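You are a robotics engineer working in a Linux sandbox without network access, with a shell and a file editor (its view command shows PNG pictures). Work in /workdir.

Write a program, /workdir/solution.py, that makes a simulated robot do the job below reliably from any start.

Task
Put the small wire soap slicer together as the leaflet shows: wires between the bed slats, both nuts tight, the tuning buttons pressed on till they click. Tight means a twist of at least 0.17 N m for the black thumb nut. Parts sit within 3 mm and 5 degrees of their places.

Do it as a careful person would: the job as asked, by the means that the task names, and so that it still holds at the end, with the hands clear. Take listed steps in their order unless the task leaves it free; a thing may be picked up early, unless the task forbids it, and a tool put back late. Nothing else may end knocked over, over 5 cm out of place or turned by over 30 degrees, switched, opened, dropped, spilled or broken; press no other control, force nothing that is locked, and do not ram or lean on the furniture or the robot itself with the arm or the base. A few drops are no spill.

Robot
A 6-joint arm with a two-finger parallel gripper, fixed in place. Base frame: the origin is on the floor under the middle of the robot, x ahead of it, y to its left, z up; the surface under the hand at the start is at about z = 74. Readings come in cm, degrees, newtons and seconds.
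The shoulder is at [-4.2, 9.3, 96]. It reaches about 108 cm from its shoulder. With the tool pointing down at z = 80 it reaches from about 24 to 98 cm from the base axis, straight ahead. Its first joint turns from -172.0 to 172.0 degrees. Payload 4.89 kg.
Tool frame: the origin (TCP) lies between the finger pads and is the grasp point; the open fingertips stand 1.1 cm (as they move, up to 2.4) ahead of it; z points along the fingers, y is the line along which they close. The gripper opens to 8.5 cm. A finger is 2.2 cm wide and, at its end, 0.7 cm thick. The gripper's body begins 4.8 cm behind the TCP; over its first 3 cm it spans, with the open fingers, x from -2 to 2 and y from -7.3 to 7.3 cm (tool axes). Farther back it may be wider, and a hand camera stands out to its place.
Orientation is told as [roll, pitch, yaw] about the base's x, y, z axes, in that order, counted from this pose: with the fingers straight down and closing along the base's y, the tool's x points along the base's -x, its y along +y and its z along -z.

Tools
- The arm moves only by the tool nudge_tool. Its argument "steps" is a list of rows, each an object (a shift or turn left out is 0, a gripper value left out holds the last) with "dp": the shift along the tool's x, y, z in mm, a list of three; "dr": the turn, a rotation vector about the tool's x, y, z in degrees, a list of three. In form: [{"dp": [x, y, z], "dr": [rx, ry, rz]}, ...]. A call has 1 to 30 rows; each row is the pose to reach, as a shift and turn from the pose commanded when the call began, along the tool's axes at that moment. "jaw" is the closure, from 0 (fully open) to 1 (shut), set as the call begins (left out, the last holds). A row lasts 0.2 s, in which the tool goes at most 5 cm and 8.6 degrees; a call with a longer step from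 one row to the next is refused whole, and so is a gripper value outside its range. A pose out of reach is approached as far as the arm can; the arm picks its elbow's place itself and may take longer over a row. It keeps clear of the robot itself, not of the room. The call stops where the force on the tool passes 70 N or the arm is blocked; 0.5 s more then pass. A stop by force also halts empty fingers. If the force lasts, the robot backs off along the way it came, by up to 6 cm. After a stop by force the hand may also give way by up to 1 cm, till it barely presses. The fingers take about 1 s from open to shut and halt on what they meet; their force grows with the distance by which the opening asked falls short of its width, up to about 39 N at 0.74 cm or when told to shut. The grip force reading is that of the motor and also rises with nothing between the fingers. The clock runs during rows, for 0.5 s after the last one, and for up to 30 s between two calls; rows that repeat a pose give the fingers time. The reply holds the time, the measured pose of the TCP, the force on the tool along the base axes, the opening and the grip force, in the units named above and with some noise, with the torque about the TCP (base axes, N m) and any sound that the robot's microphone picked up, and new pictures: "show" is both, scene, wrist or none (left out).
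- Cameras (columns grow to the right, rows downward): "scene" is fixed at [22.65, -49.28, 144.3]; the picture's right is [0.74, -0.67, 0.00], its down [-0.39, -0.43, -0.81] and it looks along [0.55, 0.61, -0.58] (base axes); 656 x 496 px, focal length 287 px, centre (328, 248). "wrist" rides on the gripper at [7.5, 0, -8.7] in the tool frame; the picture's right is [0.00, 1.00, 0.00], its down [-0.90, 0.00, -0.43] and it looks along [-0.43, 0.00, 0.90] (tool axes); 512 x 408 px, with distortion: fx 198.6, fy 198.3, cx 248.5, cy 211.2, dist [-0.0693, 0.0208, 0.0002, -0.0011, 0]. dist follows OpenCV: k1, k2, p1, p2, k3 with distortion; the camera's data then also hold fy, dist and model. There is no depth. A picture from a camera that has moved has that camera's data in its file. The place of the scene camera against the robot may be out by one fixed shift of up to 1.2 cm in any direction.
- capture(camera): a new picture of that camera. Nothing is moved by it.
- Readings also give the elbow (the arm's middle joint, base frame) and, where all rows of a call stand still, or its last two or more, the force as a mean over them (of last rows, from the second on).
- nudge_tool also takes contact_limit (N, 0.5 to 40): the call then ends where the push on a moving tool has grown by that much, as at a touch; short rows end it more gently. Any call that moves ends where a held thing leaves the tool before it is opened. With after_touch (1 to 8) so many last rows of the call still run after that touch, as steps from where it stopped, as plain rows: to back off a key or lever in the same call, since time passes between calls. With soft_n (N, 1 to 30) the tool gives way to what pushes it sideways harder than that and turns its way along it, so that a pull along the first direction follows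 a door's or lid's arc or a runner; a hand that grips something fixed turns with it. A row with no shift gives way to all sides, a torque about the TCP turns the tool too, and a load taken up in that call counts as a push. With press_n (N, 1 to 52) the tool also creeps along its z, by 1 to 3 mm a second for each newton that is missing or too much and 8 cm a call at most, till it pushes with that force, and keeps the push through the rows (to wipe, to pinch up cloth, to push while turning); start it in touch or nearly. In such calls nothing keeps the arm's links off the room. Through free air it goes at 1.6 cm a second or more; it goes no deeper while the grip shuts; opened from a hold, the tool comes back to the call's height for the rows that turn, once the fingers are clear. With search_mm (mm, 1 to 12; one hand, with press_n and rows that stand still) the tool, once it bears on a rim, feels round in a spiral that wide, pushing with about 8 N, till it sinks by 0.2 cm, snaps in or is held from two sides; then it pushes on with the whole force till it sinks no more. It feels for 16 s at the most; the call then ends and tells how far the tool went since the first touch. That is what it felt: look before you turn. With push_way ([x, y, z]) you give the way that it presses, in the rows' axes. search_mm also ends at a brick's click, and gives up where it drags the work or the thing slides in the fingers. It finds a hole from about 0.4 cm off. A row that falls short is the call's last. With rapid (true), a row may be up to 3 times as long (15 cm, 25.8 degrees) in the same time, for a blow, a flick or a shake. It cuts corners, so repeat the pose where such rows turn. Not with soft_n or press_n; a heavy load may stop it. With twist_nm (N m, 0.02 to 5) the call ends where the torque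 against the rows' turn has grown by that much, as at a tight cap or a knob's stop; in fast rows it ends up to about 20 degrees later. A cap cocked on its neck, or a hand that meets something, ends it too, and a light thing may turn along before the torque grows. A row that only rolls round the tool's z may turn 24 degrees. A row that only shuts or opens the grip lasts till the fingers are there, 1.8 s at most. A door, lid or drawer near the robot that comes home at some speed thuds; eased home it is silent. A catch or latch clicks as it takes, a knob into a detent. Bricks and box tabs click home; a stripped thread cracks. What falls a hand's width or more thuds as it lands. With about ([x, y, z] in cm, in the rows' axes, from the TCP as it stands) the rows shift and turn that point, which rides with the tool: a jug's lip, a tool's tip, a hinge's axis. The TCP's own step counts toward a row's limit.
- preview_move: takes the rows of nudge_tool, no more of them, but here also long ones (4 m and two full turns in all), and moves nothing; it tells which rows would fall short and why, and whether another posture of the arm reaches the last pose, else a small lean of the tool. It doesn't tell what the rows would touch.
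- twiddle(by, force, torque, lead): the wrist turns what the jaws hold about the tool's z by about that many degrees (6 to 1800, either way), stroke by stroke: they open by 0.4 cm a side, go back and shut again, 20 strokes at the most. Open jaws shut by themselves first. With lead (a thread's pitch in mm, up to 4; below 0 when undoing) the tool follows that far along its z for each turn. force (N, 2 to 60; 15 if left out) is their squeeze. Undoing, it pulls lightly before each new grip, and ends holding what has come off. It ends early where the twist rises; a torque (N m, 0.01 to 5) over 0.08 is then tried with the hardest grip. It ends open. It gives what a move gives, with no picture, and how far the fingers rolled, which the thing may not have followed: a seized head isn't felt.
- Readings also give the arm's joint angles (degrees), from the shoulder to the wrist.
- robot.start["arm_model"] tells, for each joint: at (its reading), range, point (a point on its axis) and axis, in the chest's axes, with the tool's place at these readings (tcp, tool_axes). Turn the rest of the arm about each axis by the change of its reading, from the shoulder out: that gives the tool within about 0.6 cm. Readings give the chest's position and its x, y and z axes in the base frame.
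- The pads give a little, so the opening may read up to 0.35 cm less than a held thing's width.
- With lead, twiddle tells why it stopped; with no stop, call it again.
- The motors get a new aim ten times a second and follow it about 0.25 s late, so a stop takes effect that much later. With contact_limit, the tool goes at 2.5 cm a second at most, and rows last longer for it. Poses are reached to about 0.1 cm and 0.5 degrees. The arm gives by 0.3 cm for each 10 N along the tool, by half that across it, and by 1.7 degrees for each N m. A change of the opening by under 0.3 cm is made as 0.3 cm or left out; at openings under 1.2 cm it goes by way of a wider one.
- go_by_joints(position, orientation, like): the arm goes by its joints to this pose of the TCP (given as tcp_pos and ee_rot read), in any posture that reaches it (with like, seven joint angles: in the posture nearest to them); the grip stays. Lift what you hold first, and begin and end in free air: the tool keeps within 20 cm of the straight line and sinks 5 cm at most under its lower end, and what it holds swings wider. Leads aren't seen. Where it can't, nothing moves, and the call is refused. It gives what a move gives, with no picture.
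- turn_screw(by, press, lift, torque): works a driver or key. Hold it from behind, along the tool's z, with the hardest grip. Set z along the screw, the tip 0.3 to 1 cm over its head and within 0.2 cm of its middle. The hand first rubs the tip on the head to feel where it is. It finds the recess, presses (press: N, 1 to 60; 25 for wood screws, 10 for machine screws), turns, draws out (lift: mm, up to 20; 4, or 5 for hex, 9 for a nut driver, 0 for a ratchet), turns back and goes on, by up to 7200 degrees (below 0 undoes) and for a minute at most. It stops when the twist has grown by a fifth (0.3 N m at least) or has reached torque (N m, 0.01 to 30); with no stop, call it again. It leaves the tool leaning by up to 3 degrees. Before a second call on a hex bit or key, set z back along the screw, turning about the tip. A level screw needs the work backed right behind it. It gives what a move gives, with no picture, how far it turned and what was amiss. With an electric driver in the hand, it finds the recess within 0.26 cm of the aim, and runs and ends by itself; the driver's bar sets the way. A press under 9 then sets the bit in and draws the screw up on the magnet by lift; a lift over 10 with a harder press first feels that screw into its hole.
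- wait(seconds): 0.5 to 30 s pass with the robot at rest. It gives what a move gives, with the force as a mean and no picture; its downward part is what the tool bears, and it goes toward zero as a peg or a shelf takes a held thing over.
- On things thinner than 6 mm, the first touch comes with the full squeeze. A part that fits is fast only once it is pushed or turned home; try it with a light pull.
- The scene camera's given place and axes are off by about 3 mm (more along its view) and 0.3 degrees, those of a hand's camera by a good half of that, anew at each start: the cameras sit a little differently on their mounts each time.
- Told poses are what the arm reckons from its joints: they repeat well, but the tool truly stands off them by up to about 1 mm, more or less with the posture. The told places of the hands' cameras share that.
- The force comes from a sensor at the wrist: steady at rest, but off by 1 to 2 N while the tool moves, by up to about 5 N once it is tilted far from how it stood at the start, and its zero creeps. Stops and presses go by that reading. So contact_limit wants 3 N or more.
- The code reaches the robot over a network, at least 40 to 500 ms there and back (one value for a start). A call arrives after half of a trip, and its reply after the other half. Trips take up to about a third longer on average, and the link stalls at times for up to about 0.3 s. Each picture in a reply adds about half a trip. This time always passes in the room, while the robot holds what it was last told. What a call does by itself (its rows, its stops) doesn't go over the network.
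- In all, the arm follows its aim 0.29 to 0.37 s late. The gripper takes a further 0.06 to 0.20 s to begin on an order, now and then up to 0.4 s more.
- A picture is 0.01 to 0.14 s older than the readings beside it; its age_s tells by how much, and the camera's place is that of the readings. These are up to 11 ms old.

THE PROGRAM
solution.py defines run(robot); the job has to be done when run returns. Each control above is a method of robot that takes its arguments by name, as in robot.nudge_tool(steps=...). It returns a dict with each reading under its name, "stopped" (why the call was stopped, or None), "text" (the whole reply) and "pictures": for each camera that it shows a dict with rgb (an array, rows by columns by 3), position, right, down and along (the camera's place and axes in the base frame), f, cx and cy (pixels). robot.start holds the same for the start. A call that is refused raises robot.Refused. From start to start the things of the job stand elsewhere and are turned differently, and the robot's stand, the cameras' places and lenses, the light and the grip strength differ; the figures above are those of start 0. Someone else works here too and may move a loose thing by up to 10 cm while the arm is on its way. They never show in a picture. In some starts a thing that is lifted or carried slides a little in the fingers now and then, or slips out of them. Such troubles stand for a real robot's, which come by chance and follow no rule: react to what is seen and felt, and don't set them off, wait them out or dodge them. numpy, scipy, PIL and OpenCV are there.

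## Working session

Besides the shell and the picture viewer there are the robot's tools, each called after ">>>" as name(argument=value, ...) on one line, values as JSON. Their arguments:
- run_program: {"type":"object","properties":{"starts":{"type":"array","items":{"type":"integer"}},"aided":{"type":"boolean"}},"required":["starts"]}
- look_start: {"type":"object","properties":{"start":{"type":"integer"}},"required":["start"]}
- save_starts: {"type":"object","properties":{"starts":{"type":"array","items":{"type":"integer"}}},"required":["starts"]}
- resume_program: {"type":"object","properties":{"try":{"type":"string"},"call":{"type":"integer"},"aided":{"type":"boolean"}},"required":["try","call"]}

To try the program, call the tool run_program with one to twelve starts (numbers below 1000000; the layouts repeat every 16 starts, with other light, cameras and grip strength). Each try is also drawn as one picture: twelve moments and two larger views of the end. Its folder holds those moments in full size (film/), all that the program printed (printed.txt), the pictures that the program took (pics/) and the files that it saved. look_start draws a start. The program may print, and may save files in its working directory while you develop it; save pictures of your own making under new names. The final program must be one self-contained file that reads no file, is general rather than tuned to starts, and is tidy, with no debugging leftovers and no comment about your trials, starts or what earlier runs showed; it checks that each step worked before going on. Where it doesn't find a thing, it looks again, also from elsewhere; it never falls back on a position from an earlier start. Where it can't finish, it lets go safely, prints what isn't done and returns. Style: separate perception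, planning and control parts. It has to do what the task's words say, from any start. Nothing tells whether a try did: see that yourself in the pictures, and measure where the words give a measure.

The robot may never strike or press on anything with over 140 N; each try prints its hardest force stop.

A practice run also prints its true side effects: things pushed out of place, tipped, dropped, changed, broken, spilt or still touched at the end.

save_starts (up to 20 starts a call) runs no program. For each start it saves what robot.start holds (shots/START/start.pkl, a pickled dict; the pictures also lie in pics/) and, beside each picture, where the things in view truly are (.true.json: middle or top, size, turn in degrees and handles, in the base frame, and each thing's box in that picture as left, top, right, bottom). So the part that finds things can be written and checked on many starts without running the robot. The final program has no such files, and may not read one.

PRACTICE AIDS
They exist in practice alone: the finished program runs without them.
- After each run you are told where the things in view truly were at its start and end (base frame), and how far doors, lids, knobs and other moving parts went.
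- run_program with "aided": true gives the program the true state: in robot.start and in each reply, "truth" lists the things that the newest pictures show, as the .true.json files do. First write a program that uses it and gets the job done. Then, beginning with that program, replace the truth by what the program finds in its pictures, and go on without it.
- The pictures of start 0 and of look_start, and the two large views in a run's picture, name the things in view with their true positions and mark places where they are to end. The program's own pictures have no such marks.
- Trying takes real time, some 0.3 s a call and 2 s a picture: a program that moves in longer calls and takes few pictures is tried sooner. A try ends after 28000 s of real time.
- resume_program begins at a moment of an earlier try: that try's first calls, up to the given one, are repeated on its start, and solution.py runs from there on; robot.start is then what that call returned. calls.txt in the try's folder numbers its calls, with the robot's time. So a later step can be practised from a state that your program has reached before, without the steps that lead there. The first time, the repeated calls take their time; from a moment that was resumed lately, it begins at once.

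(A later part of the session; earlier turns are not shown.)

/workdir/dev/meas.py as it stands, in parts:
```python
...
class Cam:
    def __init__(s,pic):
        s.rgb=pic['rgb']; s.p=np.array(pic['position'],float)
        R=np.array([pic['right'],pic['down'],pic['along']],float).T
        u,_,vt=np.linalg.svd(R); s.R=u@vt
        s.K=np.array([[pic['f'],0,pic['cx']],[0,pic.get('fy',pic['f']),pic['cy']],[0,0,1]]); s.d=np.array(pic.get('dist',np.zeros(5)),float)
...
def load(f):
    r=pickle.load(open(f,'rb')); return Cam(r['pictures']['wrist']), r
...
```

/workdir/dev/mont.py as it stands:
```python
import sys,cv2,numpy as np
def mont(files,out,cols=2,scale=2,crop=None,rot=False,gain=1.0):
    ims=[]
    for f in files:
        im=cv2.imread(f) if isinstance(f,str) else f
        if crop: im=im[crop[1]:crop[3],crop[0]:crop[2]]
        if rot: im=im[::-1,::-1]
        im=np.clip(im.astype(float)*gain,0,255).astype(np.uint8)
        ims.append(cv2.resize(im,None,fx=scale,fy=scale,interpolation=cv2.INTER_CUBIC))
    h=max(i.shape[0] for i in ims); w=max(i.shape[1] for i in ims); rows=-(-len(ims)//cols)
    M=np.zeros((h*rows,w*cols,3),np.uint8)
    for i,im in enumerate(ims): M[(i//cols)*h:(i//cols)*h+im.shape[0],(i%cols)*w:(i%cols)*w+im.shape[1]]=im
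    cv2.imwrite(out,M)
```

View /workdir/pics/a.png

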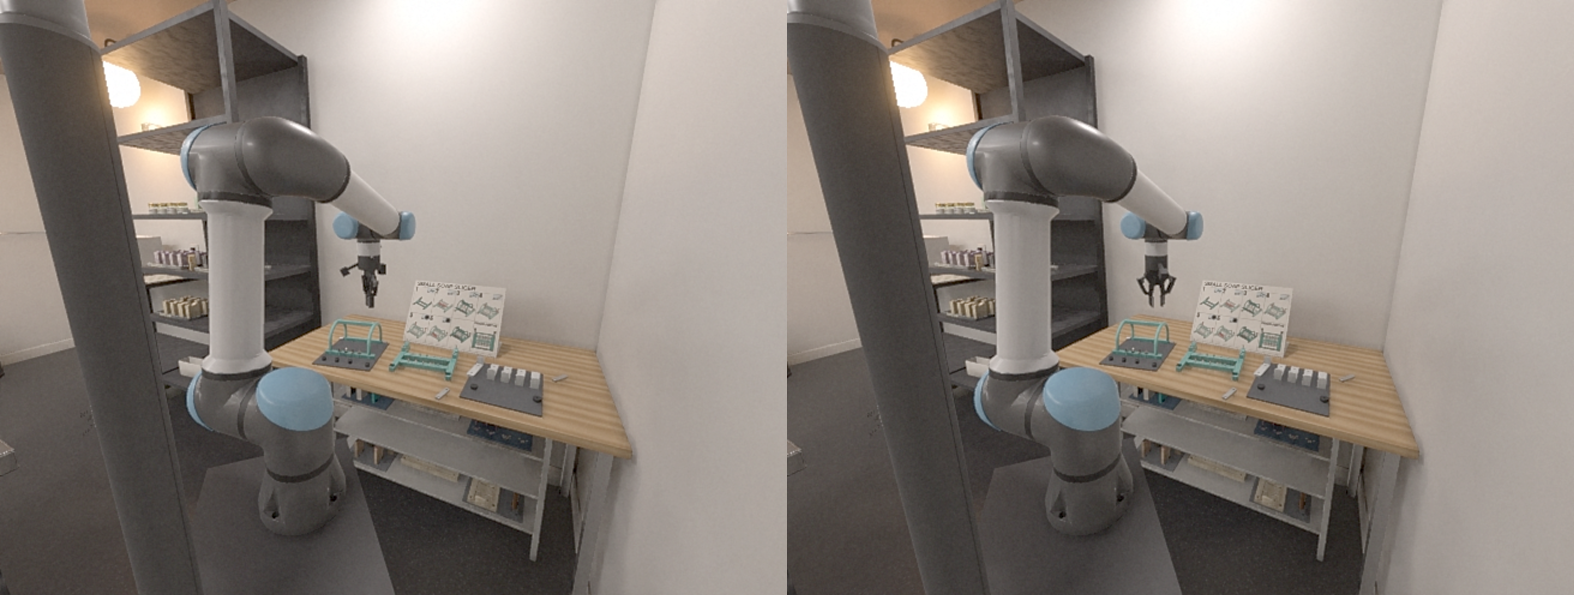

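```bash
mkdir -p /workdir/src && cd /workdir && cat > src/00_geometry.py <<'EOF'
"""Assemble the small wire soap slicer: slats, wire arm, straps, nuts, tuning buttons.

Lengths are in cm, angles in degrees, forces in N. Poses are 4 x 4 matrices; a part's own
frame has its origin in the middle of its underside, with z up.
"""
import itertools
import math
from dataclasses import dataclass, field
from functools import cached_property, lru_cache

import cv2
import numpy as np
from scipy import ndimage
from scipy.spatial.transform import Rotation

# ======================================================================================
# Geometry
# ======================================================================================

X, Y, Z = np.eye(3)


def shift(x=0.0, y=0.0, z=0.0):
    pose = np.eye(4)
    pose[:3, 3] = x, y, z
    return pose


def turn(axis, degrees=1.0):
    """Rotation by the vector axis * degrees."""
    pose = np.eye(4)
    pose[:3, :3] = Rotation.from_rotvec(np.multiply(axis, degrees), degrees=True).as_matrix()
    return pose


def inverse(pose):
    result = np.eye(4)
    result[:3, :3] = pose[:3, :3].T
    result[:3, 3] = -pose[:3, :3].T @ pose[:3, 3]
    return result


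def apply(pose, points):
    return np.asarray(points, float) @ pose[:3, :3].T + pose[:3, 3]


def rotation_vector(pose):
    return Rotation.from_matrix(pose[:3, :3]).as_rotvec(degrees=True)


def unit(vectors):
    vectors = np.asarray(vectors, float)
    return vectors / np.maximum(np.linalg.norm(vectors, axis=-1, keepdims=True), 1e-9)


def wrap(degrees):
    return (degrees + 180.0) % 360.0 - 180.0


def bearing(vector):
    return math.degrees(math.atan2(vector[1], vector[0]))


def lean(pose):
    """Angle between a pose's z axis and the vertical."""
    return math.degrees(math.acos(np.clip(pose[2, 2], -1.0, 1.0)))


def upright(x, y, z, yaw=0.0):
    return shift(x, y, z) @ turn(Z, yaw)


def gap(first, second):
    """Distance and angle between two poses."""
    step = inverse(first) @ second
    return np.linalg.norm(step[:3, 3]), np.linalg.norm(rotation_vector(step))


def blend(first, second, share):
    step = inverse(first) @ second
    return first @ shift(*(share * step[:3, 3])) @ turn(rotation_vector(step), share)


@dataclass
class Solid:
    """A box, or a cylinder along its own z. The trim names the edges that pictures show well."""
    pose: np.ndarray
    half: np.ndarray
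    cylinder: bool = False
    trim: str = "outline"
    shade: str = "any"
    fillet: float = 0.0

    def moved(self, pose):
        return Solid(pose @ self.pose, self.half, self.cylinder, self.trim, self.shade, self.fillet)


def box(xs, ys, zs, **looks):
    limits = np.sort([xs, ys, zs], axis=1)
    return Solid(shift(*limits.mean(axis=1)), np.diff(limits, axis=1)[:, 0] / 2, **looks)


def beam(start, end, half_x, half_y, **looks):
    """A solid whose z axis runs from start to end and whose x axis stays nearest to x."""
    start, end = np.array(start, float), np.array(end, float)
    along = unit(end - start)
    second = unit(np.cross(along, X if abs(along[0]) < 0.9 else Y))
    pose = shift(*(start + end) / 2)
    pose[:3, :3] = np.column_stack([np.cross(second, along), second, along])
    return Solid(pose, np.array([half_x, half_y, np.linalg.norm(end - start) / 2]), **looks)


def rod(start, end, radius, **looks):
    return beam(start, end, radius, radius, cylinder=True, **looks)


def post(x, y, zs, radius, **looks):
    return rod((x, y, zs[0]), (x, y, zs[1]), radius, **looks)


class Solids:
    """A group of solids that answers ray and distance queries."""

    def __init__(self, solids):
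        solids = [solid for solid in solids if solid.trim != "hole"]
        self.axes = np.array([solid.pose[:3, :3] for solid in solids]).reshape(-1, 3, 3)
        self.centres = np.array([solid.pose[:3, 3] for solid in solids]).reshape(-1, 1, 3)
        self.half = np.array([solid.half for solid in solids]).reshape(-1, 1, 3)
        self.cylinder = np.array([solid.cylinder for solid in solids], bool)

    def _local(self, points):
        return (np.atleast_2d(points)[None] - self.centres) @ self.axes

    def blocks(self, eye, points, pad=0.0):
        """For each point, whether a solid (grown by pad) lies between it and the eye."""
        start = self._local(eye)
        way = self._local(points) - start
        way[np.abs(way) < 1e-9] = 1e-9
        half = self.half + pad
        low, high = (-half - start) / way, (half - start) / way
        enter, leave = np.minimum(low, high).max(axis=2), np.maximum(low, high).min(axis=2)
        c = self.cylinder
        a = (way[c, :, :2] ** 2).sum(axis=2)
        b = (way[c, :, :2] * start[c, :, :2]).sum(axis=2)
        root = b * b - a * ((start[c, :, :2] ** 2).sum(axis=2) - half[c, :, 0] ** 2)
        reach = np.sqrt(np.maximum(root, 0.0))
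        enter[c] = np.maximum(enter[c], (-b - reach) / a)
        leave[c] = np.minimum(leave[c], (-b + reach) / a)
        return ((enter < leave) & (enter < 1.0) & (leave > 0.0)).any(axis=0)

    def distance(self, points):
        """For each point, its signed distance from the nearest solid."""
        local = self._local(points)
        excess = np.abs(local) - self.half
        c = self.cylinder
        excess[c, :, 0] = np.hypot(local[c, :, 0], local[c, :, 1]) - self.half[c, :, 0]
        excess[c, :, 1] = -1e3
        each = np.linalg.norm(np.maximum(excess, 0.0), axis=2) + np.minimum(excess.max(axis=2), 0.0)
        return each.min(axis=0, initial=1e3)


def skin(solids, spacing):
    """Points spread over the surfaces of solids."""
    points = []
    for solid in solids:
        ticks = [np.linspace(-1, 1, math.ceil(2 * half / spacing) + 1) for half in solid.half]
        grid = np.stack(np.meshgrid(*ticks), axis=-1).reshape(-1, 3)
        grid = grid[np.abs(grid).max(axis=1) > 0.999]
        if solid.cylinder:
            grid[:, :2] = unit(grid[:, :2]) * np.abs(grid[:, :2]).max(axis=1, keepdims=True)
        points.append(apply(solid.pose, grid * solid.half))
    return np.vstack(points)


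EOF
cat > src/10_models.py <<'EOF'
# ======================================================================================
# The kit and the hand
# ======================================================================================

SIDES = (-1, 1)
PITCH = 2.9                    # between neighbouring slats, and between wires
RAIL_X = 10.5
BAR_YS = (-4.7, 2.3)           # the frame's cross bars, which carry the slat pins
BED_Z = 2.0
BLOCK_Z = 3.8
AXLE_Y, DOWEL_Y, STUD_Y = 6.3, 4.6, 9.8
SLAT_THICKNESS = 1.0
STRAP_THICKNESS = 0.9
ARM_BAR_Y = 8.2
HANDLE_ZS = (10.6, 12.2)
TUNER_ZS = (2.2, 3.2)
BOARD_THICKNESS = 0.8


def hole(x, y, z, radius):
    return post(x, y, (z - 0.1, z), radius, trim="hole", shade="light")


def frame_solids():
    paint = dict(shade="teal", fillet=0.15)
    solids = [box((-9.6, 9.6), (y - 1.1, y + 1.1), (0, BED_Z), **paint) for y in BAR_YS]
    solids += [post(PITCH * k, y, (BED_Z, BED_Z + 0.8), 0.28, trim="none")
               for k in range(-2, 3) for y in BAR_YS]
    for side in SIDES:
        x = side * RAIL_X
        solids += [box((x - 1, x + 1), (-11.2, 11.2), (0, BED_Z), **paint),
                   box((x - 0.85, x + 0.85), (3.7, 5.7), (BED_Z, BLOCK_Z), shade="teal", fillet=0.05),
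                   box((x - 0.85, x + 0.85), (6.9, 10.8), (BED_Z, BLOCK_Z), shade="teal", fillet=0.05),
                   box((x - 0.85, x + 0.85), (5.7, 6.9), (BED_Z, 2.6), trim="none"),
                   box((x - 0.9, x + 0.9), (-10.9, -9.1), (BED_Z, 2.3), shade="dark"),
                   post(x, DOWEL_Y, (BLOCK_Z, BLOCK_Z + 0.7), 0.25, trim="none"),
                   post(x, STUD_Y, (BLOCK_Z, 5.6), 0.3, trim="none")]
    return solids


def slat_solids():
    return [box((-1.3, 1.3), (-4.9, 5.55), (0, SLAT_THICKNESS), trim="top", shade="light"),
            box((-1.3, 1.3), (-5.55, -4.9), (0, 3.8), shade="light", fillet=0.1),
            hole(0, -3.2, SLAT_THICKNESS, 0.35), hole(0, 3.8, SLAT_THICKNESS, 0.35)]


def arm_solids():
    paint = dict(shade="teal", fillet=0.15)
    solids = [box((-11.3, 11.3), (-ARM_BAR_Y - 0.8, -ARM_BAR_Y + 0.8), (0, 1.6), **paint),
              box((-9.3, 9.3), (ARM_BAR_Y - 0.8, ARM_BAR_Y + 0.8), (0, 1.6), **paint),
              box((-8.3, 8.3), (-0.8, 0.8), HANDLE_ZS, **paint),
              rod((-11.3, ARM_BAR_Y, 0.8), (11.3, ARM_BAR_Y, 0.8), 0.5, trim="none")]
    for k in range(4):
        solids += [post(PITCH * (k - 1.5), -ARM_BAR_Y, (1.6, TUNER_ZS[0]), 0.8, trim="none"),
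                   post(PITCH * (k - 1.5), -ARM_BAR_Y, TUNER_ZS, 0.25, trim="none")]
    for side in SIDES:
        bow = [(side * 8.3, ARM_BAR_Y * math.cos(a), 1.6 + 10.0 * math.sin(a))
               for a in np.linspace(0, math.pi, 13)]
        solids += [rod(start, end, 0.8, trim="sides", shade="teal") for start, end in zip(bow, bow[1:])]
    return solids


def strap_solids():
    return [box((-0.8, 0.8), (-3.5, 3.5), (0, STRAP_THICKNESS), trim="top"),
            hole(0, -2.6, STRAP_THICKNESS, 0.35), hole(0, 2.6, STRAP_THICKNESS, 0.35)]


def nut_solids():
    return [post(0, 0, (0, 1.5), 1.25, shade="dark"), hole(0, 0, 1.5, 0.3)]


def button_solids():
    return [post(0, 0, (0, 1.5), 0.9, shade="dark")]


SHAPES = {"frame": frame_solids(), "slat": slat_solids(), "arm": arm_solids(),
          "strap": strap_solids(), "nut": nut_solids(), "button": button_solids()}

FULL_OPENING = 8.5
LENS = shift(7.5, 0, -8.7) @ turn(Y, -25.4) @ turn(Z, 90)   # the wrist camera in the tool frame


def fingertip(opening):
    """How far the fingertips stand ahead of the TCP; the finger links swing on an arc."""
    return math.sqrt(5.75 ** 2 - (opening / 2 - 0.57) ** 2) - 3.3


def hand_solids(opening):
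    """The fingers with their links and the gripper's body, in the tool frame."""
    half, tip = opening / 2, fingertip(opening)
    swing = math.radians(47 * (1 - opening / FULL_OPENING) - 7)
    solids = [post(0, 0, (-19, -8.6), 3.8), box((-2.9, 2.9), (-3.4, 3.4), (-8.6, -6.4))]
    for side in SIDES:
        knuckle = (0, side * (half + 0.75), tip - 4.45)
        heel = (0, side * (half + 2.5), tip - 5.1)
        crank = (0, side * (3.06 + 3.17 * math.cos(swing)), -8.35 + 3.17 * math.sin(swing))
        solids += [box((-1.1, 1.1), (side * half, side * (half + 0.7)), (tip - 3.8, tip)),
                   box((-0.75, 0.75), (side * (half + 0.7), side * (half + 1.25)), (tip - 4.5, tip - 1.2)),
                   rod(np.subtract(knuckle, 1.95 * X), np.add(knuckle, 1.95 * X), 0.6),
                   rod(np.subtract(heel, 1.35 * X), np.add(heel, 1.35 * X), 0.55),
                   beam(knuckle, heel, 0.75, 0.6), beam(heel, crank, 1.35, 0.55),
                   beam((0, side * 1.32, -7.75), knuckle, 1.95, 0.6),
                   beam((0, side * 3.06, -8.35), crank, 1.0, 0.7)]
    return solids


HOUSINGS = [box((-1.9, 1.9), (-1.9, 1.9), (-2.8, 0.1)).moved(LENS),
            box((-5.4, -3.5), (-1.6, 1.6), (-12.2, -8.0))]


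EOF
cat > src/20_vision.py <<'EOF'
# ======================================================================================
# Perception: pictures and the fitting of part models to their edges
# ======================================================================================

class View:
    """One wrist picture, with the hand's pose and opening at that moment."""

    def __init__(self, picture, tool, opening, mount=np.eye(4)):
        self.rgb = np.asarray(picture["rgb"], np.float32)
        self.tool, self.opening, self.mount = tool, opening, mount
        left, _, right = np.linalg.svd(np.array([picture[k] for k in ("right", "down", "along")], float).T)
        self.told = shift(*picture["position"])
        self.told[:3, :3] = left @ right
        self.focal = np.array([picture["f"], picture.get("fy", picture["f"])], float)
        self.centre = np.array([picture["cx"], picture["cy"]], float)
        self.distortion = np.array(picture.get("dist", np.zeros(5)), float)

    @property
    def camera(self):
        """The camera's pose, corrected by what is known of its mount."""
        return self.told @ self.mount

    @property
    def eye(self):
        return self.camera[:3, 3]

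    def project(self, points):
        local = apply(inverse(self.camera), points)
        depth = np.maximum(local[..., 2], 1e-3)
        x, y = np.clip(local[..., 0] / depth, -3, 3), np.clip(local[..., 1] / depth, -3, 3)
        k1, k2, p1, p2, k3 = self.distortion
        r = x * x + y * y
        gain = 1 + r * (k1 + r * (k2 + r * k3))
        bent = np.stack([x * gain + 2 * p1 * x * y + p2 * (r + 2 * x * x),
                         y * gain + 2 * p2 * x * y + p1 * (r + 2 * y * y)], axis=-1)
        return bent * self.focal + self.centre

    def on_level(self, pixels, height):
        """Where the rays through these pixels meet a level plane."""
        matrix = np.array([[self.focal[0], 0, self.centre[0]], [0, self.focal[1], self.centre[1]], [0, 0, 1]])
        flat = cv2.undistortPoints(np.reshape(pixels, (-1, 1, 2)).astype(float), matrix, self.distortion)[:, 0]
        rays = np.column_stack([flat, np.ones(len(flat))]) @ self.camera[:3, :3].T
        return self.eye + rays * ((height - self.eye[2]) / np.minimum(rays[:, 2:], -1e-3))

    @cached_property
    def clear(self):
        """Mask of the pixels that the hand itself does not cover."""
        mask = np.ones(self.rgb.shape[:2], np.uint8)
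        for solid in hand_solids(self.opening):
            points = apply(self.tool, skin([solid], 1.5))
            points = points[apply(inverse(self.camera), points)[:, 2] > 1.0]
            cv2.fillConvexPoly(mask, cv2.convexHull(np.round(self.project(points)).astype(np.int32)), 0)
        mask[[0, -1]], mask[:, [0, -1]] = 0, 0
        return cv2.erode(mask, np.ones((7, 7), np.uint8)).astype(np.float32)

    @cached_property
    def smooth(self):
        return cv2.GaussianBlur(self.rgb, (0, 0), 0.6)

    @staticmethod
    def read(image, pixels):
        """Bilinear samples of an image; zero outside it."""
        shape = pixels.shape[:-1]
        flat = pixels.reshape(shape if len(shape) == 2 else (-1, 1), 2) if False else pixels
        flat = np.asarray(flat, np.float32).reshape(shape[0], -1, 2)
        return cv2.remap(image, flat, None, cv2.INTER_LINEAR).reshape(shape + image.shape[2:])


def tealness(rgb):
    """Above zero on the painted steel whatever its shading, below zero on wood."""
    return (rgb[..., 1] - rgb[..., 0]) / (rgb[..., 1] + rgb[..., 0] + 10.0)


def box_edges(solid, eye, spacing):
    """Points, tangents and outward directions along a box's visible edges, in its own frame."""
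    for along, (first, second) in enumerate(((1, 2), (0, 2), (0, 1))):
        length = solid.half[along] - min(0.2, solid.half[along] / 2)
        count = max(1, round(2 * length / spacing))
        for signs in itertools.product(SIDES, SIDES):
            faces = np.eye(3)[[first, second]] * np.array(signs)[:, None]
            corner = faces.sum(axis=0) * (solid.half - solid.fillet)
            facing = faces @ (eye - corner) > solid.fillet
            tangent = np.eye(3)[along]
            outward = unit(np.cross(tangent, eye - corner))
            if facing[0] != facing[1]:
                outward *= np.sign(outward @ faces.sum(axis=0))
                if solid.trim == "top" and faces[1, 2] < 1:
                    continue
            elif facing.all() and solid.trim == "top" and faces[1, 2] > 0:
                outward *= np.sign(outward @ faces[0])
            else:
                continue
            steps = (np.arange(count) + 0.5) / count * 2 * length - length
            points = corner + solid.fillet * outward + steps[:, None] * tangent
            yield points, np.tile(tangent, (count, 1)), np.tile(outward, (count, 1))


def cylinder_edges(solid, eye, spacing):
    """The same for a cylinder, or for the rim of a hole (where outward points into the hole)."""
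    radius, _, length = solid.half
    distance = math.hypot(eye[0], eye[1])
    if solid.trim != "hole" and distance > radius:
        count = max(1, round(2 * length / spacing))
        heights = ((np.arange(count) + 0.5) / count * 2 - 1) * (length - solid.fillet)
        for side in SIDES:
            angle = math.atan2(eye[1], eye[0]) + side * math.acos(radius / distance)
            outward = np.array([math.cos(angle), math.sin(angle), 0.0])
            yield radius * outward + heights[:, None] * Z, np.tile(Z, (count, 1)), np.tile(outward, (count, 1))
    if solid.trim == "sides":
        return
    angles = np.linspace(0, 2 * math.pi, max(14, round(2 * math.pi * radius / spacing * 1.5)), endpoint=False)
    radial = np.column_stack([np.cos(angles), np.sin(angles), 0 * angles])
    tangents = np.cross(Z, radial)
    for end in SIDES:
        rim = (radius - solid.fillet) * radial + end * (length - solid.fillet) * Z
        cap_shows = end * eye[2] > length
        if solid.trim == "hole":
            if end > 0 and cap_shows:
                yield rim, tangents, -radial
            continue
        keep = (((eye - rim) * radial).sum(axis=1) > 0) != cap_shows
        outward = unit(np.cross(tangents, eye - rim))
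        outward *= np.sign((outward * (radial + end * Z)).sum(axis=1, keepdims=True))
        yield (rim + solid.fillet * outward)[keep], tangents[keep], outward[keep]


SHADES = ("any", "teal", "light", "dark")


@dataclass
class Edges:
    """Samples of a model's visible edges in one picture."""
    points: np.ndarray
    pixels: np.ndarray
    normals: np.ndarray
    shades: np.ndarray
    source: np.ndarray

    def only(self, keep):
        return Edges(*(values[keep] for values in vars(self).values()))


def visible_edges(view, solids, others=(), spacing=0.3):
    """Edges of the solids that neither they, the other solids nor the hand hide."""
    eye = view.eye
    columns = [(np.zeros((0, 3)),) * 3 + (np.zeros(0, int),)]
    for index, solid in enumerate(solids):
        if solid.trim != "none":
            trace = cylinder_edges if solid.cylinder else box_edges
            for points, tangents, outward in trace(solid, apply(inverse(solid.pose), eye), spacing):
                axes = solid.pose[:3, :3].T
                columns.append((apply(solid.pose, points), tangents @ axes, outward @ axes,
                                np.full(len(points), index)))
    points, tangents, outward, source = (np.concatenate(column) for column in zip(*columns))
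    pixels = view.project(points)
    along = unit(view.project(points + 0.01 * tangents) - pixels)
    normals = along[:, ::-1] * (1, -1)
    normals *= np.sign((normals * (view.project(points + 0.01 * outward) - pixels)).sum(axis=1, keepdims=True))
    shades = np.array([SHADES.index(solid.shade) for solid in solids])[source]
    edges = Edges(points, pixels, normals, shades, source)
    if not len(points):
        return edges
    keep = view.read(view.clear, pixels) > 0.99
    keep &= ~Solids(solids).blocks(eye, points + 0.1 * unit(eye - points), -0.02)
    keep &= ~Solids(others).blocks(eye, points + 0.5 * unit(eye - points), 0.08)
    beyond = points + outward * 0.012 * np.linalg.norm(eye - points, axis=1, keepdims=True)
    painted = Solids([solid for solid in (*solids, *others) if solid.shade == "teal"])
    keep &= ~(painted.blocks(eye, 2 * beyond - eye) & (shades == SHADES.index("teal")))
    return edges.only(keep)


def edge_strength(view, edges, offsets):
    """How well the picture shows each edge at these distances (pixels) along its normal."""
    steps = np.concatenate([[offsets[0] - (offsets[1] - offsets[0])], offsets,
                            [offsets[-1] + (offsets[1] - offsets[0])]])
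    line = edges.pixels[:, None] + steps[None, :, None] * edges.normals[:, None]
    along = edges.normals[:, None, ::-1] * (0.9, -0.9)
    rgb = sum(view.read(view.smooth, line + k * along) for k in (-1, 0, 1)) / 3
    span = steps[2] - steps[0]
    drop = (rgb[:, :-2] - rgb[:, 2:]) / span
    level = rgb.mean(axis=(1, 2))[:, None] + 25.0
    by_shade = (np.linalg.norm(drop, axis=2) / math.sqrt(3) / level,
                (tealness(rgb[:, :-2]) - tealness(rgb[:, 2:])) / span * 2.5,
                drop @ (0.15, 0.25, 0.6) / level,
                -drop.mean(axis=2) / level)
    return np.maximum(np.choose(edges.shades[:, None], by_shade), 0.0) * view.read(view.clear, line[:, 1:-1])


def match_edges(view, edges, reach):
    """Distance (pixels) from each sample to the picture's best edge nearby, and a weight for it."""
    step = 0.5
    offsets = np.arange(-math.ceil(reach / step) - 1, math.ceil(reach / step) + 2) * step
    strength = edge_strength(view, edges, offsets)
    peaks = (strength[:, 1:-1] >= strength[:, :-2]) & (strength[:, 1:-1] > strength[:, 2:])
    merit = strength[:, 1:-1] * peaks * np.exp(-0.5 * (offsets[1:-1] / reach) ** 2)
    rows, best = np.arange(len(merit)), merit.argmax(axis=1) + 1
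    before, peak, after = (strength[rows, best + k] for k in (-1, 0, 1))
    between = 0.5 * (before - after) / np.minimum(before - 2 * peak + after, -1e-9)
    weight = np.clip((peak - 0.012) / 0.04, 0, 1) * (merit.max(axis=1) > 0)
    return offsets[best] + step * np.clip(between, -1, 1), weight


def pixel_slopes(view, edges):
    """How far each sample moves along its normal (pixels) when it shifts by 1 cm along x, y, z."""
    return np.column_stack([((view.project(edges.points + 0.01 * axis) - edges.pixels) * edges.normals).sum(axis=1)
                            for axis in (X, Y, Z)]) / 0.01


def twist_slopes(slopes, points, pose):
    """The same for shifts (cm) along and turns (degrees) about a pose's own axes."""
    axes = pose[:3, :3]
    return np.hstack([slopes @ axes, np.radians(np.cross(points - pose[:3, 3], slopes)) @ axes])


def twisted(pose, twist):
    return pose @ shift(*twist[:3]) @ turn(twist[3:])


def twist_between(first, second):
    step = inverse(first) @ second
    return np.concatenate([step[:3, 3], rotation_vector(step)])


@dataclass
class Fit:
    pose: np.ndarray
    support: float        # the share of the visible edges that the pictures bear out
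    count: int
    error: float


LEVEL = (5.0, 5.0, 0.02, 0.05, 0.05, 30.0)      # how far a part that lies level may be off its guess
MOUNT = (0.2, 0.2, 0.2, 0.2, 0.2, 0.2)          # and the camera off its told place
EDGE_NOISE = 1.0


def fit_part(views, shape, guess, play=LEVEL, others=(), reaches=(6, 4, 2.5, 1.5, 1.5), spacing=0.3,
             calibrate=False):
    """Refine a part's pose so that its edges fall on those in the pictures.

    The play gives the spread of the pose about the guess, along and about its own axes.
    With calibrate, the camera's mount is refined too and written into the views.
    """
    pose, mount, swell = guess, views[0].mount, 0.0
    stiffness = 1 / np.array([*play, *(MOUNT if calibrate else (1e-6,) * 6), 0.15]) ** 2
    result = Fit(guess, 0.0, 0, 9.0)
    for reach in reaches:
        solids = [solid.moved(pose) for solid in shape]
        rows, misses, weights = [], [], []
        for view in views:
            edges = visible_edges(view, solids, others, spacing)
            if len(edges.points):
                miss, weight = match_edges(view, edges, reach)
                slopes = pixel_slopes(view, edges)
                rows.append(np.hstack([twist_slopes(slopes, edges.points, pose),
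                                       -twist_slopes(slopes, edges.points, view.camera),
                                       np.ones((len(miss), 1))]))
                misses.append(miss)
                weights.append(weight)
        if not rows:
            return Fit(guess, 0.0, 0, 9.0)
        rows, misses, weights = np.vstack(rows), np.concatenate(misses) - swell, np.concatenate(weights)
        drift = np.concatenate([twist_between(guess, pose),
                                twist_between(np.eye(4), mount) * calibrate, [swell]])
        step = np.zeros(13)
        for scale in (0.8, 0.5, 0.35, 0.3):
            trust = weights / (1 + ((misses - rows @ step) / (scale * reach)) ** 2) ** 2 / EDGE_NOISE ** 2
            step = np.linalg.solve(rows.T @ (rows * trust[:, None]) + np.diag(stiffness),
                                   rows.T @ (trust * misses) - stiffness * drift)
        pose, swell = twisted(pose, step[:6]), swell + step[12]
        if calibrate:
            mount = twisted(mount, step[6:12])
            for view in views:
                view.mount = mount
        left = misses - rows @ step
        good = weights * (np.abs(left) < 1.0)
        result = Fit(pose, float(good.mean()), len(left), math.sqrt((good * left ** 2).sum() / (good.sum() + 1e-9)))
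    return result


EOF
python3 - <<'EOF'
s=open('/workdir/src/20_vision.py').read()
s=s.replace("""        flat = pixels.reshape(shape if len(shape) == 2 else (-1, 1), 2) if False else pixels
        flat = np.asarray(flat, np.float32).reshape(shape[0], -1, 2)
""","""        flat = np.asarray(pixels, np.float32).reshape(shape[0], -1, 2)
""")
open('/workdir/src/20_vision.py','w').write(s)
EOF
cat > dev/lib.py <<'EOF'
import glob,pickle,sys,json,os,time
sys.path.insert(0,'/workdir/dev')
from mont import mont
for _f in sorted(glob.glob('/workdir/src/*.py')): exec(compile(open(_f).read(),_f,'exec'))
np.set_printoptions(precision=3,suppress=True,linewidth=160)
def tool_of(r):
    T=shift(*r['tcp_pos']); T[:3,:3]=Rotation.from_euler('xyz',r['ee_rot'],degrees=True).as_matrix()@np.diag([-1.,1,-1]); return T
def old_view(f,opening=8.5):
    r=pickle.load(open(f,'rb')); v=View(r['pictures']['wrist'],np.eye(4),opening); v.tool=v.told@inverse(LENS); return v
def draw(view,items,scale=3,crop=None,mask=False,gain=1.0,others=()):
    im=np.clip(view.rgb[...,::-1]*gain,0,255).astype(np.uint8)
    if mask: im[view.clear<.5]=(im[view.clear<.5]*.6+[0,0,90]).astype(np.uint8)
    im=cv2.resize(im,None,fx=scale,fy=scale,interpolation=cv2.INTER_CUBIC)
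    P=[]
    for shape,pose in items:
        e=visible_edges(view,[s.moved(pose) for s in shape],others)
        if not len(e.points): continue
        m,w=match_edges(view,e,1.5)
        for p,mm,ww in zip(e.pixels,m,w):
            q=(p+.5)*scale-.5; P.append(q)
            cv2.circle(im,(int(q[0]*16),int(q[1]*16)),16,(0,0,255) if ww>.5 and abs(mm)<1 else (255,0,0),-1,cv2.LINE_AA,4)
    if crop=='auto' and P:
        P=np.array(P); lo=np.maximum(P.min(0)-12*scale,0).astype(int); hi=(P.max(0)+12*scale).astype(int); im=im[lo[1]:hi[1],lo[0]:hi[0]]
    elif crop and crop!='auto': im=im[crop[1]*scale:crop[3]*scale,crop[0]*scale:crop[2]*scale]
    return im
def show(p): return '[%.3f %.3f %.3f | yaw %.2f lean %.2f]'%(*p[:3,3],bearing(p[:3,0]),lean(p))
EOF
cat > /tmp/t.py <<'EOF'
exec(open('/workdir/dev/lib.py').read())
d='runs/006_start21/'
vs=[old_view(d+f'c{i}.pkl') for i in range(9)]
g=upright(55.4,52.5,74,-38)
t=time.time(); f=fit_part(vs,SHAPES['frame'],g,calibrate=True); print(time.time()-t,show(f.pose),f.support,f.count,f.error,twist_between(np.eye(4),vs[0].mount))
for v in vs:
    h=fit_part([v],SHAPES['frame'],f.pose); print(show(h.pose),'%.2f %d %.2f'%(h.support,h.count,h.error))
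mont([draw(vs[i],[(SHAPES['frame'],f.pose)],2,mask=True) for i in (0,4)]+[draw(old_view(d+f'j{i}.pkl',w),[],2,(0,200,512,408),mask=True,gain=1.5) for i,w in ((2,4.25),(5,.88))],'pics/a.png',2,1)
EOF
python3 /tmp/t.py
```

```text
0.7442004680633545 [55.411 52.571 74.000 | yaw -38.74 lean 0.04] 0.6143701765266966 4575 0.5045712479430751 [ 0.02  -0.254 -0.081 -0.165  0.073  0.032]
[55.393 52.593 73.999 | yaw -38.88 lean 0.05] 0.74 458 0.48
[55.442 52.608 74.002 | yaw -38.97 lean 0.04] 0.65 513 0.53
[55.435 52.569 73.997 | yaw -38.90 lean 0.04] 0.63 514 0.52
[55.515 52.493 74.013 | yaw -38.79 lean 0.05] 0.61 557 0.49
[55.418 52.558 73.997 | yaw -38.82 lean 0.04] 0.60 508 0.41
[55.366 52.595 74.010 | yaw -38.54 lean 0.04] 0.63 525 0.53
[55.457 52.523 73.998 | yaw -38.53 lean 0.04] 0.69 476 0.51
[55.416 52.589 74.005 | yaw -38.65 lean 0.04] 0.61 508 0.46
[55.403 52.570 74.005 | yaw -38.84 lean 0.05] 0.61 528 0.47
```

View /workdir/pics/a.png

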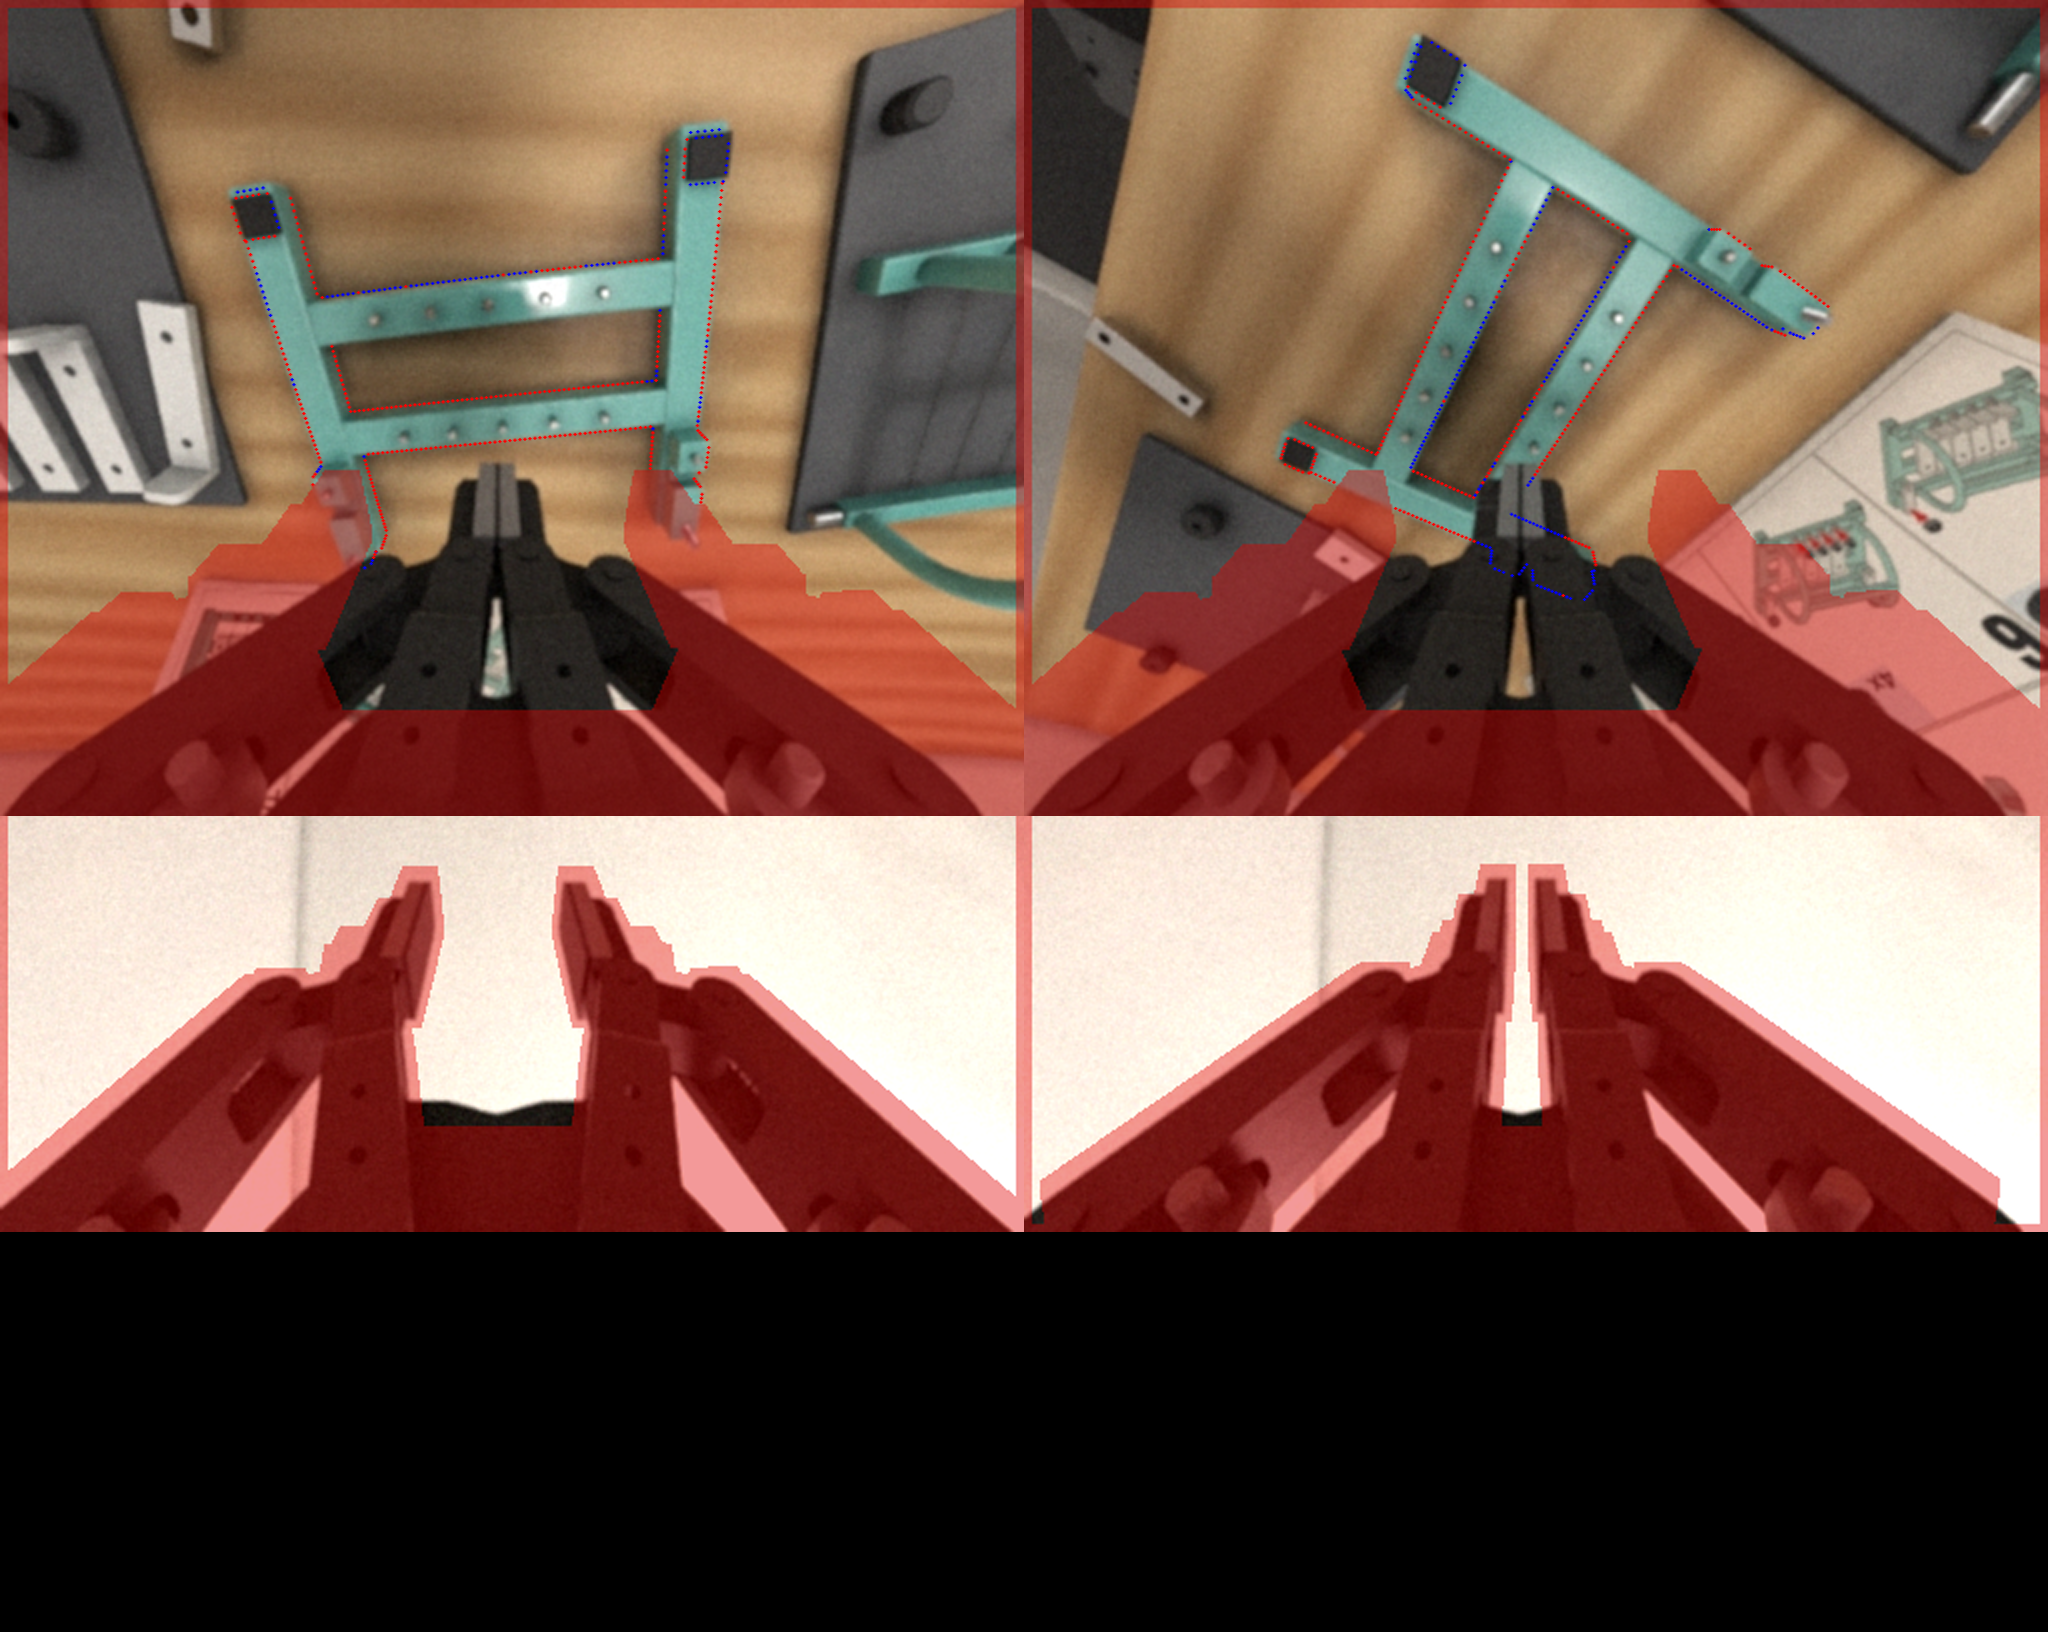

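```bash
cd /workdir; python3 - <<'EOF'
s=open('src/20_vision.py').read()
s=s.replace("blocks(eye, points + 0.1 * unit(eye - points), -0.02)","blocks(eye, points + 0.1 * unit(eye - points), -0.09)")
open('src/20_vision.py','w').write(s)
s=open('src/10_models.py').read()
s=s.replace("box((-2.9, 2.9), (-3.4, 3.4), (-8.6, -6.4))","box((-3.0, 3.0), (-3.4, 3.4), (-8.6, -6.1))")
s=s.replace("""rod(np.subtract(knuckle, 1.95 * X), np.add(knuckle, 1.95 * X), 0.6),""","""rod(np.subtract(knuckle, 1.8 * X), np.add(knuckle, 1.8 * X), 0.55),""")
open('src/10_models.py','w').write(s)
EOF
cat > dev/dims.py <<'EOF'
exec(open('/workdir/dev/lib.py').read())
def solve(make, P, groups, reaches=(5,4,3,2,2,1.5,1.5,1.5), calib=True, fixed=(), sig=0.3, viewplay=(.03,.03,.03,.03,.03,.03)):
    """groups: list of dict(views, poses(list), others, play)"""
    names=[k for k in P if k not in fixed]; P=dict(P); P0=dict(P)
    for reach in reaches:
        shape=make(P); alts=[make({**P,k:P[k]+.01}) for k in names]
        n=len(names); off=n; blocks=[]
        for g in groups:
            g['om']=off; off+=7; g['op']=off; off+=6*len(g['poses']); g['ov']=off; off+=6*len(g['views'])
        N=off; prior=np.zeros(N); drift=np.zeros(N)
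        prior[:n]=1/sig**2; drift[:n]=[P[k]-P0[k] for k in names]
        A=[];b=[];w=[]
        for g in groups:
            g.setdefault('mount',g['views'][0].mount); g.setdefault('swell',0.); g.setdefault('p0',list(g['poses'])); g.setdefault('dv',[np.eye(4)]*len(g['views']))
            prior[g['om']:g['om']+7]=1/np.array([*(MOUNT if calib else [1e-5]*6),.1])**2; drift[g['om']:g['om']+7]=[*(twist_between(np.eye(4),g['mount'])*calib),g['swell']]
            for j,pose in enumerate(g['poses']):
                o=g['op']+6*j; prior[o:o+6]=1/np.array(g.get('play',LEVEL))**2; drift[o:o+6]=twist_between(g['p0'][j],pose)
            for i,v in enumerate(g['views']):
                o=g['ov']+6*i; prior[o:o+6]=1/np.array(viewplay)**2; drift[o:o+6]=twist_between(np.eye(4),g['dv'][i])
                v.mount=g['mount']@g['dv'][i]
                for j,pose in enumerate(g['poses']):
                    oth=list(g.get('others',[]))+[s.moved(q) for k,q in enumerate(g['poses']) if k!=j for s in shape]
                    sol=[s.moved(pose) for s in shape]; e=visible_edges(v,sol,oth)
                    if len(e.points)<5: continue
                    m,ww=match_edges(v,e,reach); sl=pixel_slopes(v,e); J=np.zeros((len(m),N))
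                    for si in set(e.source):
                        k=e.source==si; s0=sol[si]; loc=apply(inverse(s0.pose),e.points[k])
                        for pi,alt in enumerate(alts):
                            s1=alt[si].moved(pose); dh=s1.half-s0.half
                            if s0.cylinder: l2=loc*(s1.half/s0.half)
                            else: l2=loc+np.sign(loc)*dh
                            J[k,pi]=((apply(s1.pose,l2)-e.points[k])*sl[k]).sum(1)/.01
                    c=-twist_slopes(sl,e.points,v.camera)
                    J[:,g['om']:g['om']+6]=c; J[:,g['om']+6]=1; J[:,o:o+6]=c
                    J[:,g['op']+6*j:g['op']+6*j+6]=twist_slopes(sl,e.points,pose)
                    A.append(J); b.append(m-g['swell']); w.append(ww)
        A=np.vstack(A); b=np.concatenate(b); w=np.concatenate(w); x=np.zeros(N)
        for sc in (1,.6,.4,.35):
            t=w/(1+((b-A@x)/(sc*reach))**2)**2
            H=A.T@(A*t[:,None])+np.diag(prior); x=np.linalg.solve(H,A.T@(t*b)-prior*drift)
        for i,k in enumerate(names): P[k]+=x[i]
        for g in groups:
            g['mount']=twisted(g['mount'],x[g['om']:g['om']+6]); g['swell']+=x[g['om']+6]
            g['poses']=[twisted(p,x[g['op']+6*j:g['op']+6*j+6]) for j,p in enumerate(g['poses'])]
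            g['dv']=[twisted(p,x[g['ov']+6*j:g['ov']+6*j+6]) for j,p in enumerate(g['dv'])]
            for v,dv in zip(g['views'],g['dv']): v.mount=g['mount']@dv
    r=b-A@x; good=w*(abs(r)<1); sd=np.sqrt(np.diag(np.linalg.inv(H)))
    print('support %.3f rms %.3f n %d'%(good.mean(),np.sqrt((good*r*r).sum()/good.sum()),len(r)))
    print('  '.join('%s=%.3f(%.0f)'%(k,P[k],sd[i]*1000) for i,k in enumerate(names)))
    for g in groups: print('  mount',twist_between(np.eye(4),g['mount']),'swell %.2f'%g['swell'],[show(p) for p in g['poses']])
    return P
EOF
cat > /tmp/t.py <<'EOF'
exec(open('/workdir/dev/dims.py').read())
def make(p):
    paint = dict(shade="teal", fillet=p['fil'])
    S=[box((-9.6, 9.6), (y - p['bw'], y + p['bw']), (p['bz0'], p['bz']), **paint) for y in (p['y0'],p['y1'])]
    for side in SIDES:
        x = side * p['rx']
        S += [box((x - p['rw'], x + p['rw']), (-p['L'], p['L']), (p['rz0'], p['rz']), **paint),
              box((x - p['kw'], x + p['kw']), (p['k0'], p['k1']), (2, p['kz']), shade="teal", fillet=0.05),
              box((x - p['kw'], x + p['kw']), (p['k2'], p['k3']), (2, p['kz']), shade="teal", fillet=0.05),
              box((x - p['kw'], x + p['kw']), (p['k1'], p['k2']), (2, p['sz']), shade="teal", fillet=0.05),
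              box((x - p['pw'], x + p['pw']), (p['p0'], p['p1']), (2, p['pz']), shade="dark",trim='top'),
              post(x, 9.8, (BLOCK_Z, 5.6), 0.3, trim="none")]
    return S
for fil in (0.05,0.15,0.25):
    P=dict(fil=fil,bw=1.1,bz0=0,bz=2,y0=-4.7,y1=2.3,rx=10.5,rw=1,L=11.2,rz0=0,rz=2,kw=.85,k0=3.7,k1=5.7,k2=6.9,k3=10.8,kz=3.8,sz=2.6,pw=.9,p0=-10.9,p1=-9.1,pz=2.3)
    d='runs/006_start21/'; g1=dict(views=[old_view(d+f'c{i}.pkl',0) for i in range(9)],poses=[upright(55.4,52.5,74,-38.5)])
    d='runs/005_start11/'; g2=dict(views=[old_view(d+n+'.pkl') for n in 'f_top f_pinsL f_pinsR f_blkR_top f_blkL_top f_blkR_in f_blkL_in f_pad a_side'.split()],poses=[upright(55.8,44.1,74,-46)])
    P=solve(make,P,[g1,g2],fixed=('fil','rz0'))
    if fil==.15:
        mont([draw(g2['views'][i],[(make(P),g2['poses'][0])],2,(60,0,460,300)) for i in (1,3,5,6)],'pics/a.png',2,1)
        pickle.dump((g1['mount'],g2['mount'],g1['poses'][0],g2['poses'][0]),open('/tmp/m.pkl','wb'))
EOF
python3 /tmp/t.py
```

```text
support 0.879 rms 0.376 n 8080
bw=1.146(6)  bz0=0.296(24)  bz=1.884(22)  y0=-4.363(10)  y1=2.433(9)  rx=10.505(12)  rw=1.024(6)  L=11.174(15)  rz=1.889(16)  kw=0.745(10)  k0=3.848(23)  k1=5.848(23)  k2=7.029(27)  k3=10.850(20)  kz=3.728(23)  sz=2.587(36)  pw=0.853(13)  p0=-10.733(19)  p1=-8.900(17)  pz=2.092(24)
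  mount [ 0.061 -0.226  0.063 -0.098 -0.033 -0.023] swell 0.03 ['[55.313 52.400 74.002 | yaw -38.47 lean 0.02]']
  mount [ 0.001 -0.031  0.358 -0.192 -0.143 -0.063] swell 0.10 ['[55.661 44.064 74.022 | yaw -46.24 lean 0.01]']
support 0.877 rms 0.371 n 8099
bw=1.149(6)  bz0=0.257(24)  bz=1.978(22)  y0=-4.367(10)  y1=2.425(9)  rx=10.492(12)  rw=1.041(6)  L=11.187(15)  rz=1.969(16)  kw=0.745(10)  k0=3.845(21)  k1=5.837(22)  k2=7.014(26)  k3=10.834(19)  kz=3.770(22)  sz=2.631(35)  pw=0.850(13)  p0=-10.734(18)  p1=-8.901(17)  pz=2.126(24)
  mount [ 0.062 -0.213  0.048 -0.095 -0.034 -0.024] swell 0.02 ['[55.317 52.406 74.001 | yaw -38.48 lean 0.02]']
  mount [-0.003 -0.02   0.338 -0.204 -0.133 -0.063] swell 0.10 ['[55.668 44.072 74.020 | yaw -46.23 lean 0.01]']
support 0.880 rms 0.369 n 8068
bw=1.154(6)  bz0=0.215(24)  bz=2.065(22)  y0=-4.368(9)  y1=2.420(9)  rx=10.478(12)  rw=1.066(6)  L=11.199(14)  rz=2.037(16)  kw=0.752(10)  k0=3.845(22)  k1=5.833(23)  k2=7.014(27)  k3=10.827(19)  kz=3.799(22)  sz=2.655(35)  pw=0.844(12)  p0=-10.733(18)  p1=-8.897(17)  pz=2.153(24)
  mount [ 0.06  -0.193  0.036 -0.065 -0.033 -0.023] swell 0.00 ['[55.318 52.407 74.001 | yaw -38.48 lean 0.02]']
  mount [-0.006 -0.013  0.323 -0.213 -0.128 -0.062] swell 0.08 ['[55.672 44.075 74.019 | yaw -46.23 lean 0.01]']
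```

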